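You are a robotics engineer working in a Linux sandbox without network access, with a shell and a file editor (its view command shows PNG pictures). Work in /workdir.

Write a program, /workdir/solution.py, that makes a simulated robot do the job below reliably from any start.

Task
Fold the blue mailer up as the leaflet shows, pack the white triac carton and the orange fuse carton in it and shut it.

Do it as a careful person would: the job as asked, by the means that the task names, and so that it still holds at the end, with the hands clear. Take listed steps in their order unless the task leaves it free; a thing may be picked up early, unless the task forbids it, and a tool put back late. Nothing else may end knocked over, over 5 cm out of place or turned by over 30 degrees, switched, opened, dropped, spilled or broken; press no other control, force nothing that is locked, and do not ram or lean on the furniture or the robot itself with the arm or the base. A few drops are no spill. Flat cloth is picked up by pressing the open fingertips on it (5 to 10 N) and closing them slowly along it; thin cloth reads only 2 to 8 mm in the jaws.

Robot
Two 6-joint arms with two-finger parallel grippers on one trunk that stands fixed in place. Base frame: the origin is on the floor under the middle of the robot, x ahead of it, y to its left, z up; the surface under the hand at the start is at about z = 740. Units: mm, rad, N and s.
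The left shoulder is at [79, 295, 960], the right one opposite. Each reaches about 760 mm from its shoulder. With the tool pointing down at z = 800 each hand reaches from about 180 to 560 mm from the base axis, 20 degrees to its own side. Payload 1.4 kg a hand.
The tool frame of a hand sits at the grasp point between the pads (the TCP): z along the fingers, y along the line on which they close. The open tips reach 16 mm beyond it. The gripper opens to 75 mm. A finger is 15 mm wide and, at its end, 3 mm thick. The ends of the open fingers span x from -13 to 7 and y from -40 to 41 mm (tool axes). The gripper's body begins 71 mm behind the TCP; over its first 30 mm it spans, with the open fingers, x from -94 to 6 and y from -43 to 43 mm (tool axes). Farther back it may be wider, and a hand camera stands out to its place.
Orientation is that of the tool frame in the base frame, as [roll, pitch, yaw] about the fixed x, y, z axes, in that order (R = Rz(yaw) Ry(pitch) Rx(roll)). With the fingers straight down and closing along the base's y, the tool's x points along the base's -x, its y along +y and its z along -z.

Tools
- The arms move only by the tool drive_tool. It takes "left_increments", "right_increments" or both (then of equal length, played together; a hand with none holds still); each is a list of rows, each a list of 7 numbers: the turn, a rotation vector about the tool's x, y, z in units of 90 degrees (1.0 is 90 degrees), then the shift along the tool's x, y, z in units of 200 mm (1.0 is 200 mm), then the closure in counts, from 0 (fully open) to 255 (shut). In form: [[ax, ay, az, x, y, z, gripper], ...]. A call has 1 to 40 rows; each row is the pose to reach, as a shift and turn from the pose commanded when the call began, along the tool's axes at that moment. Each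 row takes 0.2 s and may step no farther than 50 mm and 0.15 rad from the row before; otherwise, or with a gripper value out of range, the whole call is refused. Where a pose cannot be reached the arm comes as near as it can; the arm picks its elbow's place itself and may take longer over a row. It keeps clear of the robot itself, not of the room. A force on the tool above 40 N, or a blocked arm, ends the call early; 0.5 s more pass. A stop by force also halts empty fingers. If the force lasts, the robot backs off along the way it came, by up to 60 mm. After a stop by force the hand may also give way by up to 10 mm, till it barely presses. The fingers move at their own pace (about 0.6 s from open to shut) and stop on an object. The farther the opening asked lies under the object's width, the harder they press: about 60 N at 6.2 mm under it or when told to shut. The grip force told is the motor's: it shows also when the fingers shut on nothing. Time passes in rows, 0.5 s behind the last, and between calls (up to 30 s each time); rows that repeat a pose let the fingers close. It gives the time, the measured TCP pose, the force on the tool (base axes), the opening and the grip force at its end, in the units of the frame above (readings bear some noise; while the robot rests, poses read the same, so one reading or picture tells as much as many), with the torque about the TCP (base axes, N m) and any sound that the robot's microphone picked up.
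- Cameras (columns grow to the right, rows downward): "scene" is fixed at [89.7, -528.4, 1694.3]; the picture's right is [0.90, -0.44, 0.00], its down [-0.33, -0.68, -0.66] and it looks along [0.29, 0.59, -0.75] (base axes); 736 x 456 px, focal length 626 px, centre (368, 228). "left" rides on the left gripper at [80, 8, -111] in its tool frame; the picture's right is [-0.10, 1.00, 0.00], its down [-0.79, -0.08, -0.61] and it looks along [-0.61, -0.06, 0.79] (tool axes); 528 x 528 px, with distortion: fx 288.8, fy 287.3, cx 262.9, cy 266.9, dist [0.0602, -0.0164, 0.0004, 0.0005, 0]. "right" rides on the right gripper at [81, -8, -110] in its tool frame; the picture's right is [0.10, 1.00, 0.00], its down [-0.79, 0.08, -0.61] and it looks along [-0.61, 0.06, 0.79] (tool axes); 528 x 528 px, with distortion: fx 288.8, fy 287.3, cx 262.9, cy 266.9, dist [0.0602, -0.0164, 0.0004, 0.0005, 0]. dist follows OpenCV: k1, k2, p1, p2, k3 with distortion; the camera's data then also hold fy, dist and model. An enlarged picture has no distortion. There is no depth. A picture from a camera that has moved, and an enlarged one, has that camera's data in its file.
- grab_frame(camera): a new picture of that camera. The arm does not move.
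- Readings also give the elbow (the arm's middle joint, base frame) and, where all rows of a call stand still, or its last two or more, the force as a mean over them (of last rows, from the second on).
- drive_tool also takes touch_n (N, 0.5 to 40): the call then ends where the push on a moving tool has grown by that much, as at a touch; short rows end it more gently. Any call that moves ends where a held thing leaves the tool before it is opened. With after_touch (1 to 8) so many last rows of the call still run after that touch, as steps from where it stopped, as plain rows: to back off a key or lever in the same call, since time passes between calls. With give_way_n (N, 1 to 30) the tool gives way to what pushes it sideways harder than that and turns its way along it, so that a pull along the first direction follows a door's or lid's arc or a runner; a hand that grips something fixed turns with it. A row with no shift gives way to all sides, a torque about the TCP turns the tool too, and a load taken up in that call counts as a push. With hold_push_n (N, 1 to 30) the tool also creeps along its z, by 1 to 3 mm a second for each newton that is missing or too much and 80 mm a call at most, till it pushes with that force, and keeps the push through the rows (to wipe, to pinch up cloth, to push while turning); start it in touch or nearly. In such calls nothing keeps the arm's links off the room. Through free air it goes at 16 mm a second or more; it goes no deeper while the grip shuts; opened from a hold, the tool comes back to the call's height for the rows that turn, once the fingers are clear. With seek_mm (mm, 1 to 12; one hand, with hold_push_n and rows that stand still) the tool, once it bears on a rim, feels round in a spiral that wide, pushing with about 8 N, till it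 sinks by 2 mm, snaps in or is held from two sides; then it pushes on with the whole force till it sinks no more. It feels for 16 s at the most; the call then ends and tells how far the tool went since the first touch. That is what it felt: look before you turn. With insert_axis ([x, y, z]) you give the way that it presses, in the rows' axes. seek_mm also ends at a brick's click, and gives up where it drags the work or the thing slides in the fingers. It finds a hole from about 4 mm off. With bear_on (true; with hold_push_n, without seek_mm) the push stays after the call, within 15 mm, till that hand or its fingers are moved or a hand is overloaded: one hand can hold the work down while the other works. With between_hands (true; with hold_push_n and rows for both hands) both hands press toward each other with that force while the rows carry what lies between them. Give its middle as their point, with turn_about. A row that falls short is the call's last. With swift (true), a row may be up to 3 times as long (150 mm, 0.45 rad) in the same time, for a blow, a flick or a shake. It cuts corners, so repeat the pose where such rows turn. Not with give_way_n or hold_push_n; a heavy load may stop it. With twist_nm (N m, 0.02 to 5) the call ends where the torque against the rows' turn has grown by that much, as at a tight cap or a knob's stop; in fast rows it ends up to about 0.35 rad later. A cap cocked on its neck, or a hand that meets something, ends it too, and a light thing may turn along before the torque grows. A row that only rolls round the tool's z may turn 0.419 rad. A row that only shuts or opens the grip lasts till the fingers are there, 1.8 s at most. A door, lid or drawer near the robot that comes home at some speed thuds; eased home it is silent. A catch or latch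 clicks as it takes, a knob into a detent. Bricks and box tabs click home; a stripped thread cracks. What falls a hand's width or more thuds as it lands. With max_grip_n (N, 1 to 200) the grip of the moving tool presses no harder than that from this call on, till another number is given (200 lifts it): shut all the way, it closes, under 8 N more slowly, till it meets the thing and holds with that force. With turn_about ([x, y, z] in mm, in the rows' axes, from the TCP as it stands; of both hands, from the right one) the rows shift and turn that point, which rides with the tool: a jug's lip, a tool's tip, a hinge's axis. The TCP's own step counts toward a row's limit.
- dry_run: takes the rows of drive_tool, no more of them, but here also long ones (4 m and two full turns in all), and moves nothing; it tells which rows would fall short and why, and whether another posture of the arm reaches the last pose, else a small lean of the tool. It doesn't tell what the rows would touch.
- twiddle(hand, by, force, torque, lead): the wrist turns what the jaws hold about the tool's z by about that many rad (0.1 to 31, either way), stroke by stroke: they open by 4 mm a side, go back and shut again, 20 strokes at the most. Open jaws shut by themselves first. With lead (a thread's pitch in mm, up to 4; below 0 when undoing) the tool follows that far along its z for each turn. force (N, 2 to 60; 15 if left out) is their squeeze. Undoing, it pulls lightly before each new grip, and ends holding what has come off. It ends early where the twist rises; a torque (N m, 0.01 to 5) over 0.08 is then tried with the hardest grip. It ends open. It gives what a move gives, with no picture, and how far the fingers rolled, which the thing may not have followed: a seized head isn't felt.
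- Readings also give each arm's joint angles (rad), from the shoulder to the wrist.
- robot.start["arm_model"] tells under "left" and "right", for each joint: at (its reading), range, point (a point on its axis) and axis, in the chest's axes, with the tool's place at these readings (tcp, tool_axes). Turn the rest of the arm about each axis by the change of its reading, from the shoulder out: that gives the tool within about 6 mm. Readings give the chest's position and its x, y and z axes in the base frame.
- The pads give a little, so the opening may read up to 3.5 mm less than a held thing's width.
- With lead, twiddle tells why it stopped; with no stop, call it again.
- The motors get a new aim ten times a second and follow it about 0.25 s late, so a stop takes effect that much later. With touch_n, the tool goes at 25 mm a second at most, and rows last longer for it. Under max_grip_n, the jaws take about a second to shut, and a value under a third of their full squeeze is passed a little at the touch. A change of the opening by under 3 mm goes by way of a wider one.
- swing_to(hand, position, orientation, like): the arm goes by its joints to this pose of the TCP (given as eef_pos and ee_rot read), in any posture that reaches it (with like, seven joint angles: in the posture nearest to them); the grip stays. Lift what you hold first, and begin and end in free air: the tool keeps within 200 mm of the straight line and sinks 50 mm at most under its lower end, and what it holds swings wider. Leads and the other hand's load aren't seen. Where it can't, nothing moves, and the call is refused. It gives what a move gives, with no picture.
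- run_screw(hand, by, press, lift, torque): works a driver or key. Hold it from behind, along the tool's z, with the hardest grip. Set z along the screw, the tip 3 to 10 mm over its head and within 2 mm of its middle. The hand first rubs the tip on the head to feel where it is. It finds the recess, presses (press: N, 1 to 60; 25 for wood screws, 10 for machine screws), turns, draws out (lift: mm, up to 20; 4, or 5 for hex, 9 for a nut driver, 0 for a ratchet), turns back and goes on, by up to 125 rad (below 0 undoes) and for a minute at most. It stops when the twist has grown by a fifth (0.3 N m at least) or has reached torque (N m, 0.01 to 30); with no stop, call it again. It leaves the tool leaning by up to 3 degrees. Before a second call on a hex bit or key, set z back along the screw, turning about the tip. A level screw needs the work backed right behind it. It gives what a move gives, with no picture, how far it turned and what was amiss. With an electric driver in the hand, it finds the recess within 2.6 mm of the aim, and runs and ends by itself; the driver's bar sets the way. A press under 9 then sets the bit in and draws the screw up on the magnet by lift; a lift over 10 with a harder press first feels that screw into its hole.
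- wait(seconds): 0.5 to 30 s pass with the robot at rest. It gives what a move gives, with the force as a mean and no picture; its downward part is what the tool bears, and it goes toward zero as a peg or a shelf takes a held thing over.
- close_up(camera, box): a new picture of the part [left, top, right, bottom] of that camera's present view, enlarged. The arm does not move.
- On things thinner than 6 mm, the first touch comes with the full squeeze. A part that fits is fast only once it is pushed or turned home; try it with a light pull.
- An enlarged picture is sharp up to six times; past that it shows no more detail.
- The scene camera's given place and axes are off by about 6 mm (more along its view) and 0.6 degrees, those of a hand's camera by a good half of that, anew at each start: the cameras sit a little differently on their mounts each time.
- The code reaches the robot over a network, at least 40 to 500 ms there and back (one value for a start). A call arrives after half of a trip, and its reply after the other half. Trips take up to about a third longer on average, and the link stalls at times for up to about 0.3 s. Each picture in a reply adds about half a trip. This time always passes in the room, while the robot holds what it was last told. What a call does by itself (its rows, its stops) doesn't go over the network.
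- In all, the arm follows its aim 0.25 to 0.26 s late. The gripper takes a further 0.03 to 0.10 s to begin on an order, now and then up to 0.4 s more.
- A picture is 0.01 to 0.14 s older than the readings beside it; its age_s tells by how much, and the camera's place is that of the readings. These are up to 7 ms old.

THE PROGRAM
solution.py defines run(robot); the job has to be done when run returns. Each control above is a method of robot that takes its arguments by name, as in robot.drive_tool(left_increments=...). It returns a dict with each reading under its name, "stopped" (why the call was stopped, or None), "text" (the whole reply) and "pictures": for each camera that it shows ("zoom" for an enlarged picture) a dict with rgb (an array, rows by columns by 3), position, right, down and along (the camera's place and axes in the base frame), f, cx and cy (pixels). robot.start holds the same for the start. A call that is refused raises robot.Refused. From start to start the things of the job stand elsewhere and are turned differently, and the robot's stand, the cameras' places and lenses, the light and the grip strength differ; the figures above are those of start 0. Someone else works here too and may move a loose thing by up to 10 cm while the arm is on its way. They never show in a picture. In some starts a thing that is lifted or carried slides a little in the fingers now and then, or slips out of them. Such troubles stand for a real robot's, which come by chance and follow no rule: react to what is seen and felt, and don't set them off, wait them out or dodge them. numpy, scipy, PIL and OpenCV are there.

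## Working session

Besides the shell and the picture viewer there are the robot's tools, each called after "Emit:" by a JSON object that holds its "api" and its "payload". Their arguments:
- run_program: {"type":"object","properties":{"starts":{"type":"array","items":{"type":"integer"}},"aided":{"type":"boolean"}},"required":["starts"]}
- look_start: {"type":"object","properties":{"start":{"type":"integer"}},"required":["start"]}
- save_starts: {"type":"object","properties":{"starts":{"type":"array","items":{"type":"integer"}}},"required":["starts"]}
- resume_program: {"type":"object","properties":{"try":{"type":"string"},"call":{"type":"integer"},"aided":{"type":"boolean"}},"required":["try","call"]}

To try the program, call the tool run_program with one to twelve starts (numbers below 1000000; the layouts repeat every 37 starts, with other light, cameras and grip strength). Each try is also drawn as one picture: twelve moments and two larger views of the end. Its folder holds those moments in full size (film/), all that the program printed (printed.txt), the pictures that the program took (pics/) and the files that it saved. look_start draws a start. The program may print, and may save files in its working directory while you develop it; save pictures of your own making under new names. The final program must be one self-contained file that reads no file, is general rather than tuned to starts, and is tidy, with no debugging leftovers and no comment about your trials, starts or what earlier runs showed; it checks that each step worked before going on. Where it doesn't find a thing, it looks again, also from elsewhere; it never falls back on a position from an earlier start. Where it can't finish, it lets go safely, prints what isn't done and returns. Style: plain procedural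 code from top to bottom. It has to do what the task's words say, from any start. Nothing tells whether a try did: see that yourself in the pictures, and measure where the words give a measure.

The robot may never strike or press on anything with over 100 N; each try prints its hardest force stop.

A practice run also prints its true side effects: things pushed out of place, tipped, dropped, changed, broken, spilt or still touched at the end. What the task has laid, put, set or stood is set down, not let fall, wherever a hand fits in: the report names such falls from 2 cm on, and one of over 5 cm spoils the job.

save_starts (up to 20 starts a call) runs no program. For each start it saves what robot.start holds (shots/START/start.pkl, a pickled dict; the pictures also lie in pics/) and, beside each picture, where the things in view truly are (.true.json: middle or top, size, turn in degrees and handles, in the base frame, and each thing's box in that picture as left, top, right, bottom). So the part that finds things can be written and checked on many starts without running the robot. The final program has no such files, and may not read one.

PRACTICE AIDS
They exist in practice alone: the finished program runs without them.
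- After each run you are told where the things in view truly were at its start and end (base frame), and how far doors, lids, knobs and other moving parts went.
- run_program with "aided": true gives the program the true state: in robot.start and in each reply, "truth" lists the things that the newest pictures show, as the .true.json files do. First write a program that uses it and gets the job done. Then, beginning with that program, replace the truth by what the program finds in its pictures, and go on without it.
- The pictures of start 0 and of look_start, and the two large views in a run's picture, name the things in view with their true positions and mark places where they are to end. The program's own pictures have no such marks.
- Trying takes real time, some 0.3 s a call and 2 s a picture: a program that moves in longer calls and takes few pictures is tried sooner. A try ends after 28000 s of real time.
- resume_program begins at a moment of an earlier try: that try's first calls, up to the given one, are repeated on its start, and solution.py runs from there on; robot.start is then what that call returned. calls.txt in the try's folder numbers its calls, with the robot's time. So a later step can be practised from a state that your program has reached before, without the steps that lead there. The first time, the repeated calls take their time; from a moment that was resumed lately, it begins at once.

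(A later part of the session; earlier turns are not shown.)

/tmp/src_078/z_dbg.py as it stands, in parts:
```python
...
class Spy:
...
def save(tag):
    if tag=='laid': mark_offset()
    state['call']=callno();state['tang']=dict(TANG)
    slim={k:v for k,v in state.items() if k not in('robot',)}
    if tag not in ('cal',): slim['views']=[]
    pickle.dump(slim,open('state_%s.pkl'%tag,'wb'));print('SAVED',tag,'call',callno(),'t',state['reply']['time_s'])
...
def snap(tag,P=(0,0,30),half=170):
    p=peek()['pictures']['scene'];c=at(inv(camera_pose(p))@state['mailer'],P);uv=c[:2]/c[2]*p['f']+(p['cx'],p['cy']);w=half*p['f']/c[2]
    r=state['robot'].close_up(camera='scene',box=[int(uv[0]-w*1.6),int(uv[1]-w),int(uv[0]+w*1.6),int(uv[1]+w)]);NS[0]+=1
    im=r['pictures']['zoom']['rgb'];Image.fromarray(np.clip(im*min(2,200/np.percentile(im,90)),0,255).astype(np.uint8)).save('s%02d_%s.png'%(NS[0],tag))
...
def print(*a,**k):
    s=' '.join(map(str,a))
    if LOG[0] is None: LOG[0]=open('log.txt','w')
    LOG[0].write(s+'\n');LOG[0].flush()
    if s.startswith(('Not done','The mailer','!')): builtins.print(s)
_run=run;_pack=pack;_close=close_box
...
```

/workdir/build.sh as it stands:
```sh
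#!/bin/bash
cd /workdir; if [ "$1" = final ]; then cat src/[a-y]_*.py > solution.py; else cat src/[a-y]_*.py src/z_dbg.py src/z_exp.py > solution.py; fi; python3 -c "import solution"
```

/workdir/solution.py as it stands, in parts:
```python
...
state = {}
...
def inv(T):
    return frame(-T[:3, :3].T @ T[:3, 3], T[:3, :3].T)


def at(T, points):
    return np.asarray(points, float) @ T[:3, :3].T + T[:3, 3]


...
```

```bash
cd /workdir && cat src/a_geo.py
```

```text
"""Folds the blue mailer, packs the two cartons in it and shuts it.

The flat blank serves as a target for calibrating both arms. From then on every motion is planned in the mailer's
frame, and the hand cameras measure the mailer's place and fold angles after each step. Units: mm, degrees, N.
"""
import re
from functools import partial
from itertools import chain, product

import cv2
import numpy as np
from scipy.optimize import least_squares
from scipy.spatial.transform import Rotation as Rot

HANDS = ("left", "right")
OUT = {"left": -1.0, "right": 1.0}  # each hand's side of the mailer
TABLE = 740.0
UP = np.array([0, 0, 1.0])
NO_FORCE = (0, 0, 0)

state = {}


# ------------------------------------------------------------------------------------------------ frames
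def sin(deg):
    return np.sin(np.radians(deg))


def cos(deg):
    return np.cos(np.radians(deg))


def unit(v):
    v = np.asarray(v, float)
    return v / np.linalg.norm(v, axis=-1, keepdims=True)


def turn(axis, deg):
    return cv2.Rodrigues(np.asarray(axis, float) * np.radians(deg))[0]


def rx(deg):
    return turn((1, 0, 0), deg)


def ry(deg):
    return turn((0, 1, 0), deg)


def rz(deg):
    return turn((0, 0, 1), deg)


def rotvec(R):
    return Rot.from_matrix(R).as_rotvec()


def frame(p=(0, 0, 0), R=np.eye(3)):
    T = np.eye(4)
    T[:3, :3], T[:3, 3] = R, p
    return T


def inv(T):
    return frame(-T[:3, :3].T @ T[:3, 3], T[:3, :3].T)


def at(T, points):
    return np.asarray(points, float) @ T[:3, :3].T + T[:3, 3]


def about(point, axis, deg):
    R = turn(axis, deg)
    return frame(np.asarray(point, float) - R @ point, R)


def twist(v):
    """The motion by a shift and a rotation vector (rad)."""
    return frame(v[:3], cv2.Rodrigues(np.asarray(v[3:6], float))[0])


def axes(z, toward_x):
    """The rotation with this z axis and its x axis as near as can be to the given direction."""
    z = unit(z)
    x = unit(np.asarray(toward_x, float) - z * np.dot(toward_x, z))
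    return np.array([x, np.cross(z, x), z]).T


def planar(v):
    """The frame of a thing on the table from its x, y and heading."""
    return frame((v[0], v[1], TABLE), rz(v[2]))


def planar_values(T):
    return np.array([T[0, 3], T[1, 3], np.degrees(np.arctan2(T[1, 0], T[0, 0]))])


def along_edges(corners, step, closed=True):
    """Evenly spread points on a polyline, with the direction of the line at each."""
    corners = np.array(corners, float)
    points, ways = [], []
    for a, b in list(zip(corners, np.roll(corners, -1, 0)))[:None if closed else -1]:
        n = int(np.linalg.norm(b - a) / step + 0.3)
        points += [a + (b - a) * (k + 0.5) / n for k in range(n)]
        ways += [unit(b - a) for _ in range(n)]
    return np.array(points), np.array(ways)


# ------------------------------------------------------------------------------------------------ the arms
# Joints: base yaw, shoulder, elbow, wrist pitch, wrist yaw, roll (rad); all zero with the upper arm upright,
# the forearm level and the fingers straight down.
FOOT = {"left": np.array([60, 300, 960.0]), "right": np.array([60, -300, 960.0])}
JOINT_LOW = np.array([-2.5, -1.53, -1.53, -3.10, -1.53, -2.05])
JOINT_HIGH = np.array([2.5, 2.05, 1.48, -0.036, 1.53, 2.05])
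JOINT_POINT = np.array([[0, 0, 0], [20, 0, 0], [20, 0, 264], [265, 0, 324], [265, 0, 250], [265, 0, 250.0]])
JOINT_AXIS = np.array([[0, 0, 1], [0, 1, 0], [0, 1, 0], [0, 1, 0], [1, 0, 0], [0, 0, 1.0]])
DOWN = np.diag([-1.0, 1.0, -1.0])
TOOL_AT_ZERO = frame((221, 0, 83.7), DOWN)
TIP = np.array([1.5, 0, 16.0])

# A finger's edges, from its tip back. The straight edge (tool x = 7) is on the camera's side.
FINGER_EDGES = ([(7, 0, 16), (7, 0, -63)], [(7, 1.8, 16), (7, 7, -13), (7, 23.3, -52), (7, 23.3, -63)],
                [(-4, 0, 16), (-43, 2, -25), (-72, 2, -45)], [(-4, 1.8, 16), (-12, 7, -13), (-30, 23, -52)])
FINGER = np.vstack([np.vstack([along_edges(edge, 2.5, False)[0], edge]) for edge in FINGER_EDGES])


def other(hand):
    return HANDS[hand == "left"]


def fingers(gap):
    """Points on the edges of either finger, in the tool frame."""
    return [(FINGER + (0, gap / 2, 0)) * (1, s, 1) for s in (-1, 1)]


def link_frames(hand, q):
    frames = [frame(FOOT[hand])]
    for point, axis, angle in zip(JOINT_POINT, JOINT_AXIS, q):
        frames.append(frames[-1] @ about(point, axis, np.degrees(angle)))
    return frames[1:]


def forward(hand, q):
    return link_frames(hand, q)[-1] @ TOOL_AT_ZERO


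def joints_for(hand, T):
    """Joint angles for a tool pose, and their least margin to the limits, which is negative out of reach."""
    wrist = at(T, (-44, 0, -166.3)) - FOOT[hand]
    yaw = np.arctan2(wrist[1], wrist[0])
    R = rz(-np.degrees(yaw)) @ T[:3, :3] @ DOWN
    pitch, lean = np.arctan2(R[0, 2], R[2, 2]), -np.arcsin(np.clip(R[1, 2], -1, 1))
    roll = (ry(np.degrees(pitch)) @ rx(np.degrees(lean))).T @ R
    r, z = np.hypot(wrist[0], wrist[1]) + 74 * np.sin(pitch) - 20, wrist[2] + 74 * np.cos(pitch)
    upper, fore, span = 264, np.hypot(245, 60), np.hypot(r, z)
    bend = np.arccos(np.clip((span ** 2 - upper ** 2 - fore ** 2) / (2 * upper * fore), -1, 1))
    shoulder = np.arctan2(r, z) - np.arctan2(fore * np.sin(bend), upper + fore * np.cos(bend))
    elbow = bend - np.arctan2(245, 60)
    q = np.array([yaw, shoulder, elbow, pitch - shoulder - elbow, lean, np.arctan2(roll[1, 0], roll[0, 0])])
    return q, min(np.min(q - JOINT_LOW), np.min(JOINT_HIGH - q), (upper + fore - 4 - span) / 100)


def levers(hand, q):
    """How the fingertips move with each joint (m/rad)."""
    frames = link_frames(hand, q)
    tip = at(frames[-1] @ TOOL_AT_ZERO, TIP)
    return np.array([np.cross(T[:3, :3] @ axis, tip - at(T, point))
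                     for T, point, axis in zip(frames, JOINT_POINT, JOINT_AXIS)]) / 1000


# ------------------------------------------------------------------------------------------------ the mailer
# Mailer frame: origin on the table under the middle of the floor panel, x to the right, y toward the lid.
CARD = 2.9


def mirrored(half):
    return half + [(-x, y) for x, y in half[::-1]]


def make_panels():
    """name: (parent, point on the hinge, hinge axis, outline), all as the blank lies flat."""
    panels = {
        "floor": (None, None, None, mirrored([(93.3, -56.5), (93.3, 56.5)])),
        "front": ("floor", (0, -56.5), (-1, 0, 0), mirrored(
            [(0, -106.8), (5.5, -108.2), (9.5, -112.2), (11, -117.6), (90.2, -117.6), (90.2, -56.5)])[:-1]),
        "back": ("floor", (0, 56.5), (1, 0, 0), mirrored([(90.2, 56.5), (90.2, 118.4)])),
        "lid": ("back", (0, 118.4), (1, 0, 0), mirrored([(82.3, 118.4), (82.3, 228.4)])),
        "flap": ("lid", (0, 228.4), (1, 0, 0), mirrored(
            [(77.6, 228.4), (77.6, 260), (76.2, 269), (71, 276.3), (63.5, 281.2), (54.5, 283)])),
    }
    ear = [(90, 59.7), (138, 59.7), (142.6, 64.1), (142.6, 99.6), (117.4, 113.6), (90, 116)]
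    for side, s in (("left", -1), ("right", 1)):
        for name, parent, hinge, outline in (
            ("front ear", "front", 90, [(x, -y) for x, y in ear[::-1]]),
            ("back ear", "back", 90, ear),
            ("outer", "floor", 93.3, [(93.3, -57.7), (154.6, -57.7), (154.6, 57.7), (93.3, 57.7)]),
            ("top", side + " outer", 154.2, [(154.6, -53.9), (161.2, -53.7), (161.2, 53.7), (154.6, 53.9)]),
            ("inner", side + " top", 161.2, [(161.2, -53.7), (220.2, -50.7), (220.2, -40.6), (223.4, -38.8),
                                             (223.4, -20.8), (220.2, -19), (220.2, 19), (223.4, 20.8),
                                             (223.4, 38.8), (220.2, 40.6), (220.2, 50.7), (161.2, 53.7)]),
            ("wing", "lid", 81.6, [(82.3, 120.4), (90.5, 122.1), (99.2, 125.8), (108, 132.3), (116.7, 141),
                                   (125.5, 152.5), (134.2, 167), (134.2, 202.7), (82.3, 220.7)]),
        ):
            panels[side + " " + name] = (parent, (s * hinge, 0), (0, -s, 0), [(s * x, y) for x, y in outline[::s]])
    return panels


PANELS = make_panels()
SLOTS = [[(s * 84.7, t * 18), (s * 89.2, t * 18), (s * 89.2, t * 41.7), (s * 84.7, t * 41.7)]
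         for s in (-1, 1) for t in (-1, 1)]


def panel_frames(angles):
    """Where each panel is, as the motion from its flat place, for the given fold angles."""
    frames = {"floor": np.eye(4)}
    for name, (parent, point, axis, _) in PANELS.items():
        if parent:
            frames[name] = frames[parent] @ about(np.array([*point, CARD / 2]), axis, angles.get(name, 0.0))
    return frames


def make_panel_map():
    """The flat blank at 4 pixels a mm; each pixel holds its panel's number, counted from 1."""
    image = np.zeros((2000, 2000), np.uint8)
    shapes = [(k + 1, panel[3]) for k, panel in enumerate(PANELS.values())] + [(0, slot) for slot in SLOTS]
    for number, outline in shapes:
        cv2.fillPoly(image, [np.round((np.array(outline) + (250, 170)) * 4).astype(np.int32)], number)
    return image


PANEL_MAP = make_panel_map()
PANEL_NUMBER = {name: k + 1 for k, name in enumerate(PANELS)}


def panel_at(points):
    """The number of the panel at each point of the flat blank, 0 beside it."""
    pixels = np.clip(np.round((np.asarray(points)[..., :2] + (250, 170)) * 4), 0, 1999).astype(int)
    return PANEL_MAP[pixels[..., 1], pixels[..., 0]]


def make_rims():
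    """name: points on the panel's edges, their outward normals, and how wide the flat blank is open beyond each."""
    rims = {}
    for name, panel in PANELS.items():
        outlines = [panel[3]] + (SLOTS if name == "floor" else [])
        points, ways = (np.vstack(part) for part in zip(*(along_edges(outline, 4.5) for outline in outlines)))
        points, normals = np.c_[points, 0 * points[:, 0]], np.c_[ways[:, 1], -ways[:, 0], 0 * ways[:, 0]]
        normals[panel_at(points + 1.2 * normals) == PANEL_NUMBER[name]] *= -1
        beyond = np.array([panel_at(points + d * normals) == 0 for d in (1.2, 2.5, 3.6)])
        rims[name] = points, normals, np.cumprod(beyond, axis=0).sum(0) * 1.2
    return rims


RIMS = make_rims()
BLANK_POINTS = np.vstack([points[clear > 3] for points, _, clear in RIMS.values()]) + CARD * UP
BLANK_NORMALS = np.vstack([normals[clear > 3] for _, normals, clear in RIMS.values()])
```

```bash
cd /workdir && cp solution.py /tmp/solution_079.py && cp -r src /tmp/src_079 && cat > src/z_exp.py <<'EOF'
_pull=pull_closer
def pull_closer(name,space):
    save('pull');_pull(name,space);snap('pull',at(inv(state['mailer']),state['cartons'][name][:3,3]));print('!pulled')
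    if state['cartons'][name][0,3]>690: raise SystemError('stop here')
def run(robot):
    try: _run(Spy(robot))
    except SystemError: pass
EOF
./build.sh; cat src/f_box.py | sed -n 1,400p
```

```text
# ------------------------------------------------------------------------------------------------ seeing the box
def dense_outline(corners):
    """A panel's outline with its corners and a point about every 5 mm."""
    corners = np.c_[corners, np.zeros(len(corners))]
    return np.vstack([np.linspace(a, b, int(np.linalg.norm(b - a) / 5) + 1, endpoint=False)
                      for a, b in zip(corners, np.roll(corners, -1, 0))])


OUTLINES = {name: dense_outline(panel[3]) for name, panel in PANELS.items()}
CREASES = list(PANELS)[1:]


def outlines_in(pic, shape):
    """Pixels on the outline of each panel's near face. A shape is the mailer's x, y, heading and fold angles."""
    seen, points = inv(pic["pose"]) @ planar(shape), []
    for name, F in panel_frames(dict(zip(CREASES, shape[3:]))).items():
        F = seen @ F
        points.append(at(F, OUTLINES[name] + CARD * UP * (F[:3, 2] @ F[:3, 3] < 0)))
    return np.split(project(pic, np.vstack(points)), np.cumsum([len(p) for p in points[:-1]]))


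def closed(mask):
    return cv2.morphologyEx(np.uint8(mask), cv2.MORPH_CLOSE, np.ones((7, 7), np.uint8))


def silhouette(pic, outlines):
    mask = np.zeros(pic["rgb"].shape[:2], np.uint8)
    for outline in outlines:
        cv2.fillPoly(mask, [np.int32(np.clip(outline, -3000, 3000) * 8)], 1, shift=3)
    return closed(mask)


def distances(mask):
    return cv2.distanceTransform(np.uint8(mask == 0), cv2.DIST_L2, 5)


def card_in(pic):
    """Which pixels show blue card, and which show something else than card or a hand."""
    hidden, seen = np.uint8(np.isnan(pic["image"][..., 0])), inv(pic["pose"]) @ pic["other hand"]
    for finger in fingers(pic["other gap"]):
        points = at(seen, np.vstack([finger, HAND_CORNERS[:4]]))
        if points[:, 2].min() > 20:
            cv2.fillConvexPoly(hidden, cv2.convexHull(np.int32(project(pic, points))), 1)
    card = closed(cv2.medianBlur(np.uint8(blueness(pic["image"]) > 0.2), 3)) > 0
    return card & (hidden == 0), ~card & (hidden == 0)


def fit_shape(pic, expected, leeway):
    """The shape near the expected one whose outline fits the picture, and the share of that outline which does."""
    card, plain = card_in(pic)
    vote = np.float32(plain) - np.float32(card)
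    outside = cv2.GaussianBlur(distances(card) - distances(plain) + 0.5 * -vote - 0.4, (0, 0), 0.7)
    known = distances(~card & ~plain) * np.pad(np.ones(np.subtract(card.shape, 6), np.float32), 3)

    def cost(shape):
        return np.sum(vote * silhouette(pic, outlines_in(pic, shape))) + 12 * np.sum(((shape - expected) / leeway) ** 2)

    shape, loose = expected, np.flatnonzero(leeway > 4)
    for step in (4, 2, 1, 2, 1, 0.5, 0.25):
        for k in loose:
            tries = [shape + step * n * min(leeway[k], 12) * np.eye(len(shape))[k] for n in (0, -1, 1, -2, 2)]
            shape = min(tries, key=cost)
    for scale in (5, 3, 1.5, 1):
        outlines = outlines_in(pic, shape)
        pixels = np.vstack(outlines)[None]
        rim = (sample(distances(silhouette(pic, outlines) == 0), pixels)[0] < 1.6) & (sample(known, pixels)[0] > 3)
        if rim.sum() < 60:
            return expected, 0.0

        def misses(v):
            across = np.nan_to_num(sample(outside, np.vstack(outlines_in(pic, v))[None, rim])[0]) / scale
            return np.r_[np.sign(across) * np.sqrt(np.log1p(across ** 2)), (v - expected) / leeway]

        fit = least_squares(misses, shape, jac=lambda v: np.transpose(
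            [(misses(v + d) - misses(v - d)) / 0.5 for d in 0.25 * np.eye(len(v))]), max_nfev=5)
        shape = fit.x
    return shape, np.mean(np.abs(fit.fun[:rim.sum()]) < 1.27)


def measure(pic, folded):
    """Updates the mailer's place and fold angles from a picture; `folded` gives the angles that the panels just
    worked on should have. Tells whether the mailer was seen."""
    angles = {**state["angles"], **folded}
    expected = np.r_[planar_values(state["mailer"]), [angles.get(name, 0.0) for name in CREASES]]
    shape, agreement = fit_shape(pic, expected, np.r_[20, 20, 6, [15 if name in folded else 2 for name in CREASES]])
    if agreement > 0.6:
        state["mailer"], state["angles"] = planar(shape), dict(zip(CREASES, shape[3:]))
    return agreement > 0.6


def ear_angle(pic, hand, wall):
    """The angle at which an ear's brown top edge shows best against the blue around it."""
    name = "%s %s ear" % (hand, wall)
    edge = along_edges([(104, 114.8, 0), (117.4, 113.6, 0), (142.6, 99.6, 0)], 3, False)[0]
    edge = edge * (OUT[hand], 1 if wall == "back" else -1, 0)

    def contrast(angle):
        F = state["mailer"] @ panel_frames({**state["angles"], name: angle})[name]
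        blue = np.nan_to_num(blueness(colours_at(pic, at(F, edge[:, None] + np.arange(-6, 10)[:, None] * UP))))
        return np.mean(np.minimum(blue[:, 0], blue[:, -1]) - blue[:, 3:-3].min(1))

    return max(range(-15, 125, 5), key=contrast)


def stand_by(hand):
    """Takes a hand to where it waits, up and out beside the box."""
    travel(hand, tool((220 * OUT[hand], -20, 130), (25 * OUT[hand], -15), 20 * OUT[hand]), dwell=0)


def view_box(hand, out, ahead, height):
    """A picture of the box from this place on the hand's side of it."""
    s, M = OUT[hand], state["mailer"]
    rise(hand)
    travel(hand, viewing(at(M, (out * s, ahead, height)), at(M, (35 * s, 10, 35)), M[:3, :3] @ (s, -0.8, 0)), gap=75)
    return shoot(hand)


def look(hand, folded=()):
    """Measures the mailer, from one place after another till it is seen. Gives the picture."""
    for eye in ((200, -160, 250), (240, -100, 300), (170, -170, 340)):
        pic = view_box(hand, *eye)
        if measure(pic, dict(folded)):
            stand_by(hand)
            return pic
    raise RuntimeError("the mailer was lost from sight")


def persist(complaint, step, *arguments):
    """Repeats a step till it tells that it has worked."""
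    if not any(step(*arguments) for _ in range(4)):
        raise RuntimeError(complaint)
```

Emit:
{"api": "run_program", "payload": {"starts": [34,36], "aided": true}}

```text
start 34: the program ran to its end; ended at 137 s after 69 calls; force stops 1, the hardest at 40 N; side effects: none; picture: runs/080_start34/film.png
truly, at the start (base frame, mm): blue mailer middle [486.0, 173.0, 741.0], turned -78.0 degrees; white triac carton middle [441.0, -87.0, 749.0], turned 144.0 degrees; blue mailer inside top [490.0, 174.0, 743.0], turned -78.0 degrees; orange fuse carton middle [711.0, -6.0, 749.0], turned -4.0 degrees; blue mailer left front ear middle [378.0, 268.0, 741.0], turned to -0.0 degrees (shut 90.0, open 0.0); blue mailer front wall middle [401.0, 155.0, 741.0], turned to 0.0 degrees (shut 90.0, open 0.0); blue mailer left outer wall middle [460.0, 294.0, 741.0], turned to -0.0 degrees (shut 90.0, open 0.0); blue mailer left wall top middle [453.0, 327.0, 741.0], turned to 0.0 degrees (shut 90.0, open 0.0); blue mailer right front ear middle [426.0, 43.0, 741.0], turned to -0.0 degrees (shut 90.0, open 0.0); blue mailer left inner wall middle [446.0, 360.0, 741.0], turned to 0.0 degrees (shut 90.0, open 0.0); scrap tray middle [435.0, -355.0, 751.0], turned -90.0 degrees; blue mailer right outer wall middle [512.0, 52.0, 741.0], turned to -0.0 degrees (shut 90.0, open 0.0); cartridge fuse middle [469.0, -530.0, 751.0], turned -90.0 degrees; blue mailer left back ear middle [546.0, 303.0, 741.0], turned to 0.0 degrees (shut 90.0, open 0.0); blue mailer back wall middle [571.0, 191.0, 741.0], turned to -0.0 degrees (shut 90.0, open 0.0); fuse rest middle [490.0, -530.0, 745.0], turned -90.0 degrees
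truly, at the end (base frame, mm): blue mailer middle [486.0, 173.0, 741.0], turned -78.0 degrees; white triac carton middle [530.0, -131.0, 749.0], turned -164.0 degrees; blue mailer inside top [490.0, 174.0, 743.0], turned -78.0 degrees; orange fuse carton middle [711.0, -6.0, 749.0], turned -4.0 degrees; blue mailer right inner wall middle [526.0, -14.0, 741.0], turned to 0.0 degrees (shut 90.0, open 0.0); blue mailer right wall top middle [519.0, 18.0, 741.0], turned to 0.0 degrees (shut 90.0, open 0.0); red thumb nut middle [603.0, -220.0, 790.0], turned -90.0 degrees; blue mailer right outer wall middle [512.0, 52.0, 741.0], turned to -0.0 degrees (shut 90.0, open 0.0); blue mailer right back ear middle [594.0, 78.0, 741.0], turned to 0.0 degrees (shut 90.0, open 0.0); scorched processor middle [435.0, -175.0, 757.0], turned -90.0 degrees; chip stand middle [435.0, -175.0, 747.0], turned -90.0 degrees; finned cooler middle [603.0, -270.0, 780.0], turned -90.0 degrees; mainboard middle [595.0, -270.0, 760.0], turned -90.0 degrees; blue mailer right front ear middle [426.0, 43.0, 741.0], turned to -0.0 degrees (shut 90.0, open 0.0); blue mailer right lid wing middle [677.0, 107.0, 741.0], turned to 0.0 degrees (shut 90.0, open 0.0); red thumb nut middle [603.0, -320.0, 790.0], turned -90.0 degrees
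truly, parts that move: blue mailer left front ear turns from 90 (shut) to 0 (open) degrees: -0 at the start, -0 to -0 on the way, -0 at the end; blue mailer front wall turns from 90 (shut) to 0 (open) degrees: 0 at the start, 0 to 0 on the way, 0 at the end; blue mailer left outer wall turns from 90 (shut) to 0 (open) degrees: -0 at the start, -0 to -0 on the way, -0 at the end; blue mailer left wall top turns from 90 (shut) to 0 (open) degrees: 0 at the start, 0 to 0 on the way, 0 at the end; blue mailer right front ear turns from 90 (shut) to 0 (open) degrees: -0 at the start, -0 to -0 on the way, -0 at the end; blue mailer left inner wall turns from 90 (shut) to 0 (open) degrees: 0 at the start, 0 to 0 on the way, 0 at the end; blue mailer right outer wall turns from 90 (shut) to 0 (open) degrees: -0 at the start, -0 to -0 on the way, -0 at the end; blue mailer left back ear turns from 90 (shut) to 0 (open) degrees: 0 at the start, 0 to 0 on the way, 0 at the end
!pulled

start 36: the program ran to its end; ended at 991 s after 442 calls; force stops 0; side effects: none; picture: runs/080_start36/film.png
truly, at the start (base frame, mm): blue mailer middle [358.0, 70.0, 741.0], turned -92.0 degrees; white triac carton middle [273.0, -193.0, 749.0], turned -74.0 degrees; blue mailer inside top [362.0, 69.0, 743.0], turned -92.0 degrees; orange fuse carton middle [462.0, -218.0, 749.0], turned -87.0 degrees; blue mailer front wall middle [271.0, 73.0, 741.0], turned to 0.0 degrees (shut 90.0, open 0.0); scrap tray middle [285.0, -505.0, 751.0], turned -90.0 degrees; blue mailer left front ear middle [276.0, 187.0, 741.0], turned to -0.0 degrees (shut 90.0, open 0.0); blue mailer right front ear middle [268.0, -42.0, 741.0], turned to -0.0 degrees (shut 90.0, open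 0.0); blue mailer left outer wall middle [362.0, 193.0, 741.0], turned to -0.0 degrees (shut 90.0, open 0.0); red thumb nut middle [453.0, -470.0, 790.0], turned -90.0 degrees; blue mailer right outer wall middle [353.0, -54.0, 741.0], turned to -0.0 degrees (shut 90.0, open 0.0); scorched processor middle [285.0, -325.0, 757.0], turned -90.0 degrees; chip stand middle [285.0, -325.0, 747.0], turned -90.0 degrees; blue mailer left wall top middle [363.0, 227.0, 741.0], turned to 0.0 degrees (shut 90.0, open 0.0); blue mailer back wall middle [445.0, 67.0, 741.0], turned to -0.0 degrees (shut 90.0, open 0.0); finned cooler middle [453.0, -420.0, 780.0], turned -90.0 degrees
truly, at the end (base frame, mm): white triac carton middle [367.0, 169.0, 752.0], turned -176.0 degrees; scorched processor middle [285.0, -325.0, 757.0], turned -90.0 degrees; scrap tray middle [285.0, -505.0, 751.0], turned -90.0 degrees; chip stand middle [285.0, -325.0, 747.0], turned -90.0 degrees; red thumb nut middle [453.0, -370.0, 790.0], turned -90.0 degrees; red thumb nut middle [453.0, -470.0, 790.0], turned -90.0 degrees; finned cooler middle [453.0, -420.0, 780.0], turned -90.0 degrees; processor middle [453.0, -420.0, 764.0], turned -90.0 degrees; blue mailer left wall top middle [361.0, 225.0, 803.0], turned to 80.6 degrees (shut 90.0, open 0.0); mainboard middle [445.0, -420.0, 760.0], turned -90.0 degrees; blue mailer left front ear middle [328.0, 222.0, 772.0], turned to 89.5 degrees (shut 90.0, open 0.0); blue mailer left outer wall middle [360.0, 228.0, 772.0], turned to 89.6 degrees (shut 90.0, open 0.0); blue mailer left inner wall middle [361.0, 221.0, 774.0], turned to 98.6 degrees (shut 90.0, open 0.0); blue mailer left lid wing middle [362.0, 216.0, 778.0], turned to 91.7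 degrees (shut 90.0, open 0.0); cartridge fuse middle [319.0, -680.0, 751.0], turned -90.0 degrees; blue mailer lid middle [368.0, 135.0, 800.0], turned to 91.1 degrees (shut 90.0, open 0.0)
truly, parts that move: blue mailer front wall turns from 90 (shut) to 0 (open) degrees: 0 at the start, 0 to 145.9 on the way, 87 at the end; blue mailer left front ear turns from 90 (shut) to 0 (open) degrees: -0 at the start, -26.7 to 154.8 on the way, 89.5 at the end; blue mailer right front ear turns from 90 (shut) to 0 (open) degrees: -0 at the start, -19 to 152.6 on the way, 89.5 at the end; blue mailer left outer wall turns from 90 (shut) to 0 (open) degrees: -0 at the start, -0 to 90.4 on the way, 89.6 at the end; blue mailer right outer wall turns from 90 (shut) to 0 (open) degrees: -0 at the start, -0 to 90.4 on the way, 89.6 at the end; blue mailer left wall top turns from 90 (shut) to 0 (open) degrees: 0 at the start, 0 to 98.9 on the way, 80.6 at the end; blue mailer back wall turns from 90 (shut) to 0 (open) degrees: -0 at the start, -0 to 147.8 on the way, 91.3 at the end; blue mailer left back ear turns from 90 (shut) to 0 (open) degrees: 0 at the start, -27.8 to 152 on the way, 89.5 at the end
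The mailer is folded, packed and shut.
```

```bash
cd /workdir; grep -n "swing_to\|wait" runs/079_start36/calls.txt | tr '\n' ';'; echo; head -5 runs/079_start36/calls.txt; echo; tail -32 runs/080_start34/log.txt | cut -c1-220; ls runs/080_start34/*.png; tail -52 runs/080_start36/log.txt | cut -c1-200; ls runs/079_start36/film
```

```text
122:122 268.4 s swing_to;150:150 360.4 s wait;169:169 429.5 s wait;229:229 564.4 s swing_to;287:287 685.8 s swing_to;292:292 694.1 s swing_to;417:417 953.0 s wait;427:427 972.6 s wait;456:456 1031.6 s wait;460:460 1038.4 s swing_to;462:462 1041.2 s swing_to;
1 1.7 s drive_tool
2 4.1 s drive_tool
3 4.5 s grab_frame
4 7.3 s drive_tool
5 7.7 s grab_frame

rest:690 #25 r [ 533 -356  163] off [ 2 -1 -1] F [0 0 1] g75.0/0 
look_at:702 #26 l [-201  -61  188] off [ 0 -2 -2] F [0 0 2] g75.0/0 
look_at:702 #28 l [-188 -124  190] off [-3  0  0] F [0 0 1] g75.0/0 
rest:690 #30 l [-291 -172  165] off [-2  1  1] F [ 0  0 -1] g75.0/0 
look_at:702 #31 r [ 323 -292  187] off [-2  1 -3] F [0 0 2] g75.0/0 
look_at:702 #33 r [ 305 -236  185] off [-1  2 -5] F [0 0 3] g75.0/0 
rest:690 #35 r [ 535 -350  162] off [ 2 -3 -2] F [-1  1  3] g75.0/0 
look_at:702 #36 r [ 305 -229  189] off [-3 -1 -1] F [1 0 1] g75.0/0 
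look_at:702 #38 r [303 -83 190] off [-2  0  2] F [ 0  0 -2] g75.0/0 
look_at:702 #40 r [418 -36 181] off [ 5 -1  0] F [-1  0  1] g75.0/0 
look_at:702 #42 r [ 447 -270  193] off [ 1 -1  3] F [ 0  0 -2] g75.0/0 
hover:983 #44 r [ 229 -111   68] off [ 0  1 -1] F [0 0 0] g75.0/0 
take:1012 #46 r [ 241 -102   14] off [ 1 -1  0] F [0 0 0] g75.0/0 
take:1014 #47 r [ 241 -103    6] off [ 1 -1  0] F [0 0 0] g75.0/0 
take:1015 #48 r [ 241 -103    5] off [ 1 -1 -1] F [0 0 1] g47.5/25 white[440, -89, 749, 145, 0]
pick_up:1027 #49 r [ 242 -104   43] off [ 2 -2 -3] F [0 0 1] g47.5/25 white[439, -89, 787, 145, 0]
carry:1004 #50 r [305 -24  43] off [-1 -3 -3] F [0 0 1] g47.5/24 white[532, -130, 787, -164, 1]
set_down:1037 #51 r [307 -26   5] off [ 0 -5 -1] F [ 0  1 -2] g47.5/25 white[530, -131, 749, -164, 0]
set_down:1038 #52 r [307 -27   1] off [ 0 -6 -5] F [ 0  0 -1] g57.5/0 
set_down:1040 #53 r [308 -22  38] off [1 0 2] F [0 0 0] g57.5/0 
look_at:695 #54 r [309 -24 111] off [ 3 -2  1] F [0 0 1] g57.5/0 
look_at:702 #55 r [ 309 -229  190] off [ 1 -1  0] F [0 0 1] g75.0/0 
look_at:702 #57 r [305 -83 188] off [ 0 -1  0] F [0 0 0] g75.0/0 
look_at:702 #59 r [415 -32 184] off [1 2 4] F [ 0  1 -2] g75.0/0 
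look_at:702 #61 r [ 447 -271  192] off [ 0 -2  2] F [0 0 0] g75.0/0 
SAVED pull call 62 t 121.6
hover:983 #63 r [233 130  67] off [ 0 -4  2] F [0 0 0] g75.0/0 
pull_closer:1129 #65 r [221 173  33] off [-2 -2  2] F [0 1 0] g0.0/37 
   NOTE #66 ['stopped in row 9 (right hand): the force on the tool passed its limit at 40 N (the readings are from after the stop); the commanded pose is now the me']
pull_closer:1130 #66 r [240 133   2] off [0 0 0] F [ 0 -1  1] g0.0/0 
pull_closer:1131 #67 r [272  56  44] off [ 1 -2 -5] F [ 0 -1  3] g0.0/0 
!pulled
runs/080_start34/film.png
runs/080_start34/s01_pull.png
pinch_and_turn:1869 #400 l [-67  49 244] off [ 0  0 -2] F [0 0 1] g40.0/0 
pinch_and_turn:1870 #401 l [-54  65 231] off [-1  1 -1] F [ 0  0 -1] g40.0/0 
pinch_and_turn:1871 #402 l [-21  69 195] off [-1  2  0] F [0 0 0] g40.0/0 
pinch_and_turn:1872 #403 l [-21  67 194] off [-1  1 -1] F [0 0 0] g2.2/59 flap=8
pinch_and_turn:1876 #404 l [-21  28 189] off [-1 -3 -1] F [ 2  2 -2] g2.2/59 lid=14 flap=24
pinch_and_turn:1876 #405 l [-20  45 184] off [0 1 0] F [-1 -2  1] g2.2/59 lid=2 flap=60
pinch_and_turn:1876 #406 l [-22  84 170] off [-2  2  1] F [ 0  3 -1] g2.2/59 back=84 lid=-16 flap=99
pinch_and_turn:1876 #407 l [-21  51 187] off [-1  1  0] F [0 0 0] g2.0/59 lid=3 flap=51
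pinch_and_turn:1878 #408 l [-22  51 189] off [-2  1  1] F [ 2  3 -2] g30.1/0 lid=-1
pinch_and_turn:1879 #409 l [-62  18 218] off [-2  0  0] F [ 3  4 -4] g30.1/0 
sweep:1899 #410 l [ 10  65 209] off [-2  1 -1] F [0 0 0] g27.0/0 
sweep:1900 #411 l [ 10  34 189] off [-2  1  0] F [ 1  0 -3] g43.9/0 back=86 lid=11 flap=66
sweep:1901 #412 l [  9  36 171] off [-3  0  0] F [ 1  1 -3] g47.9/0 flap=94
sweep:1902 #413 l [  9  50 162] off [-3 -3  3] F [ 1  1 -4] g45.2/0 lid=4 flap=114
shut_lid:1974 #414 l [ 11  36 156] off [-3 -2  0] F [ 1  1 -4] g35.3/1 lid=7 flap=116
      est [  2.  90. 117.  37.] [87.2 -2.5 61. ]
shut_lid:1974 #415 l [ 12  24 152] off [-2  2  1] F [ 1  0 -4] g35.3/2 lid=14 flap=119
      est [ 10.  89. 119.  38.] [87.1 -2.4 61. ]
shut_lid:1974 #416 l [ 12   2 141] off [-2 -5 -3] F [ 1  0 -5] g35.3/3 back=91 lid=21
      est [ 25.  87. 115.  36.] [87.2 -2.5 61. ]
shut_lid:1974 #417 l [ 12 -10 130] off [-2 -5 -3] F [ 1  1 -5] g35.5/2 lid=32
      est [ 35.  87. 115.  36.] [87.1 -2.4 61. ]
shut_lid:1974 #418 l [ 12 -20 117] off [-2 -5 -3] F [ 2  3 -6] g35.3/2 lid=42 flap=121
      est [ 45.  85. 117.  36.] [87.1 -2.5 61. ]
shut_lid:1974 #419 l [ 12 -26 102] off [-2 -3 -4] F [-1  0  0] g35.1/2 lid=53 flap=123
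      est [ 55.  83. 120.  36.] [87.1 -2.5 61. ]
shut_lid:1974 #420 l [ 12 -29  94] off [-2 -1 -3] F [ 0  1 -2] g36.2/1 lid=58
      est [ 60.  81. 121.  38.] [87.1 -2.5 61. ]
shut_lid:1974 #421 l [ 12 -31  87] off [-2  1 -3] F [-2 -2  1] g36.4/2 lid=62
      est [ 64.  81. 120.  38.] [87.1 -2.5 61. ]
shut_lid:1974 #422 l [ 12 -32  82] off [-2  1  0] F [-1  0  0] g36.4/3 lid=66
      est [ 68.  82. 120.  37.] [87.1 -2.5 61. ]
shut_lid:1983 #423 l [ 16 -46  89] off [2 5 2] F [-2 -3  2] g59.8/1 lid=68 flap=102
shut_lid:1985 #424 l [ 16 -51  75] off [2 4 0] F [-2 -2  0] g59.8/1 lid=79 flap=98
shut_lid:1985 #425 l [ 13 -55  60] off [-1  1 -2] F [-2 -2  0] g59.6/0 lid=91 flap=89
shut_lid:1985 #426 l [ 12 -56  58] off [-2  0 -4] F [-2 -2 -4] g59.8/1 
shut_lid:1987 #428 l [ 13 -54  68] off [-1  1 -1] F [0 0 1] g59.6/0 
shut_lid:1988 #429 l [ 12 -54 129] off [-2  1  0] F [ 1  0 -1] g59.6/0 
draw_back:1408 #430 r [167  -9 122] off [ 1  1 -2] F [ 0  0 -1] g0.0/44 
stand_by:1333 #431 r [222 -19 129] off [ 2  1 -1] F [-1  0 -1] g0.0/45 
view_box:1340 #432 l [-103  -71  184] off [-1 -1  1] F [ 0  1 -1] g74.5/0 
  MEASURE #433 l True moved [-0.2  1.1 -0.2] {'lid': 103} err [2.6 3.  0.6]
stand_by:1333 #434 l [-220  -21  129] off [ 0 -1 -1] F [0 0 0] g74.5/0 
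The mailer is folded, packed and shut.
let_go:2013 #435 l [-220  -20  129] off [ 0  0 -1] F [0 0 1] g74.5/0 
let_go:2014 #436 l [-220  -20  130] off [0 0 0] F [0 0 0] g74.5/0 
let_go:2015 #437 l [-220  -20  130] off [0 0 0] F [0 0 0] g74.5/0 
let_go:2013 #438 r [223 -19 129] off [ 2  0 -1] F [ 0  0 -1] g0.0/44 
let_go:2014 #439 r [223 -20 129] off [ 2  0 -1] F [ 0  0 -1] g20.0/0 
let_go:2015 #440 r [223 -20 129] off [ 2 -1 -1] F [ 0  0 -1] g20.0/0 
rest:690 #441 l [-297  -86  164] off [ 0 -1  0] F [0 0 1] g74.5/0 
rest:690 #442 r [ 539 -150  165] off [-2 -2  1] F [ 0  0 -1] g74.9/0 
00_0s.png
01_47s.png
02_85s.png
03_127s.png
04_182s.png
05_261s.png
06_330s.png
07_476s.png
08_652s.png
09_805s.png
10_943s.png
11_1061s.png
```

```bash
cd /workdir && ls runs/080_start34/ runs/080_start34/film runs/080_start34/pics | tr '\n' ' '; cat dev/off.py; python3 - <<'EOF'
from PIL import Image
import glob
fs=sorted(glob.glob('runs/080_start34/pics/*right.png'))[-1:]+['runs/080_start34/s01_pull.png']+sorted(glob.glob('runs/080_start34/film/*'))[-3:-1]
ims=[Image.open(f).convert('RGB') for f in fs]
print(fs,[i.size for i in ims])
W=Image.new('RGB',(1472,1000))
W.paste(ims[0],(0,0));W.paste(ims[1].resize((800,500)),(540,0));W.paste(ims[2].resize((736,456)),(0,530));W.paste(ims[3].resize((736,456)),(736,530));W.save('/tmp/v.png')
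EOF
```

```text
runs/080_start34/: calls.txt film film.png log.txt pics printed.txt s01_pull.png shot003.pkl shot005.pkl shot007.pkl shot009.pkl shot011.pkl shot015.pkl shot017.pkl shot019.pkl shot021.pkl shot023.pkl shot027.pkl shot029.pkl shot032.pkl shot034.pkl shot037.pkl shot039.pkl shot041.pkl shot043.pkl shot045.pkl shot056.pkl shot058.pkl shot060.pkl shot062.pkl shot064.pkl solution.py state_pull.pkl  runs/080_start34/film: 00_0s.png 01_14s.png 02_30s.png 03_43s.png 04_55s.png 05_67s.png 06_82s.png 07_95s.png 08_107s.png 09_122s.png 10_136s.png 11_137s.png  runs/080_start34/pics: 000_left.json 000_left.png 000_right.json 000_right.png 000_scene.json 000_scene.png 003_left.json 003_left.png 006_left.json 006_left.png 009_left.json 009_left.png 011_left.json 011_left.png 014_left.json 014_left.png 019_right.json 019_right.png 021_right.json 021_right.png 024_right.json 024_right.png 026_right.json 026_right.png 029_right.json 029_right.png 034_left.json 034_left.png 037_left.json 037_left.png 041_right.json 041_right.png 043_right.json 043_right.png 047_right.json 047_right.png 050_right.json 050_right.png 052_right.json 052_right.png 055_right.json 055_right.png 057_right.json 057_right.png 072_right.json 072_right.png 075_right.json 075_right.png 077_right.json 077_right.png 080_right.json 080_right.png 083_right.json 083_right.png 088_scene.json 088_scene.png 089_zoom.json 089_zoom.png import os;os.environ['OMP_NUM_THREADS']=os.environ['OPENBLAS_NUM_THREADS']='1'
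import sys,pickle,glob
exec(''.join(open(f).read() for f in sorted(glob.glob('/workdir/src/[a-y]_*.py'))))
from PIL import Image
np.set_printoptions(precision=2,suppress=True,linewidth=170)
def ld(p):
    d=pickle.load(open('/workdir/runs/'+p,'rb'))
    d['image']=cv2.GaussianBlur(d['rgb'].astype(np.float32),(0,0),0.6)
    d['image'][np.unpackbits(d['hidden']).reshape(528,528)>0]=np.nan
    state.update(mailer=d['mailer'],angles=d['angles'],table=d['table'])
    return d
def mont(ims,cols,out='/tmp/a.png',k=1):
    ims=[np.nan_to_num(np.float32(i)) for i in ims];ims=[np.clip(i*min(2.5,220/(1+np.percentile(i,98))),0,255).astype(np.uint8) for i in ims]
    while len(ims)%cols: ims.append(ims[0]*0)
    im=np.vstack([np.hstack(ims[i:i+cols]) for i in range(0,len(ims),cols)])
    Image.fromarray(cv2.resize(im,None,fx=k,fy=k,interpolation=cv2.INTER_NEAREST if k>1 else cv2.INTER_AREA)).save(out)
['runs/080_start34/pics/083_right.png', 'runs/080_start34/s01_pull.png', 'runs/080_start34/film/09_122s.png', 'runs/080_start34/film/10_136s.png'] [(528, 528), (736, 456), (640, 400), (640, 400)]
```

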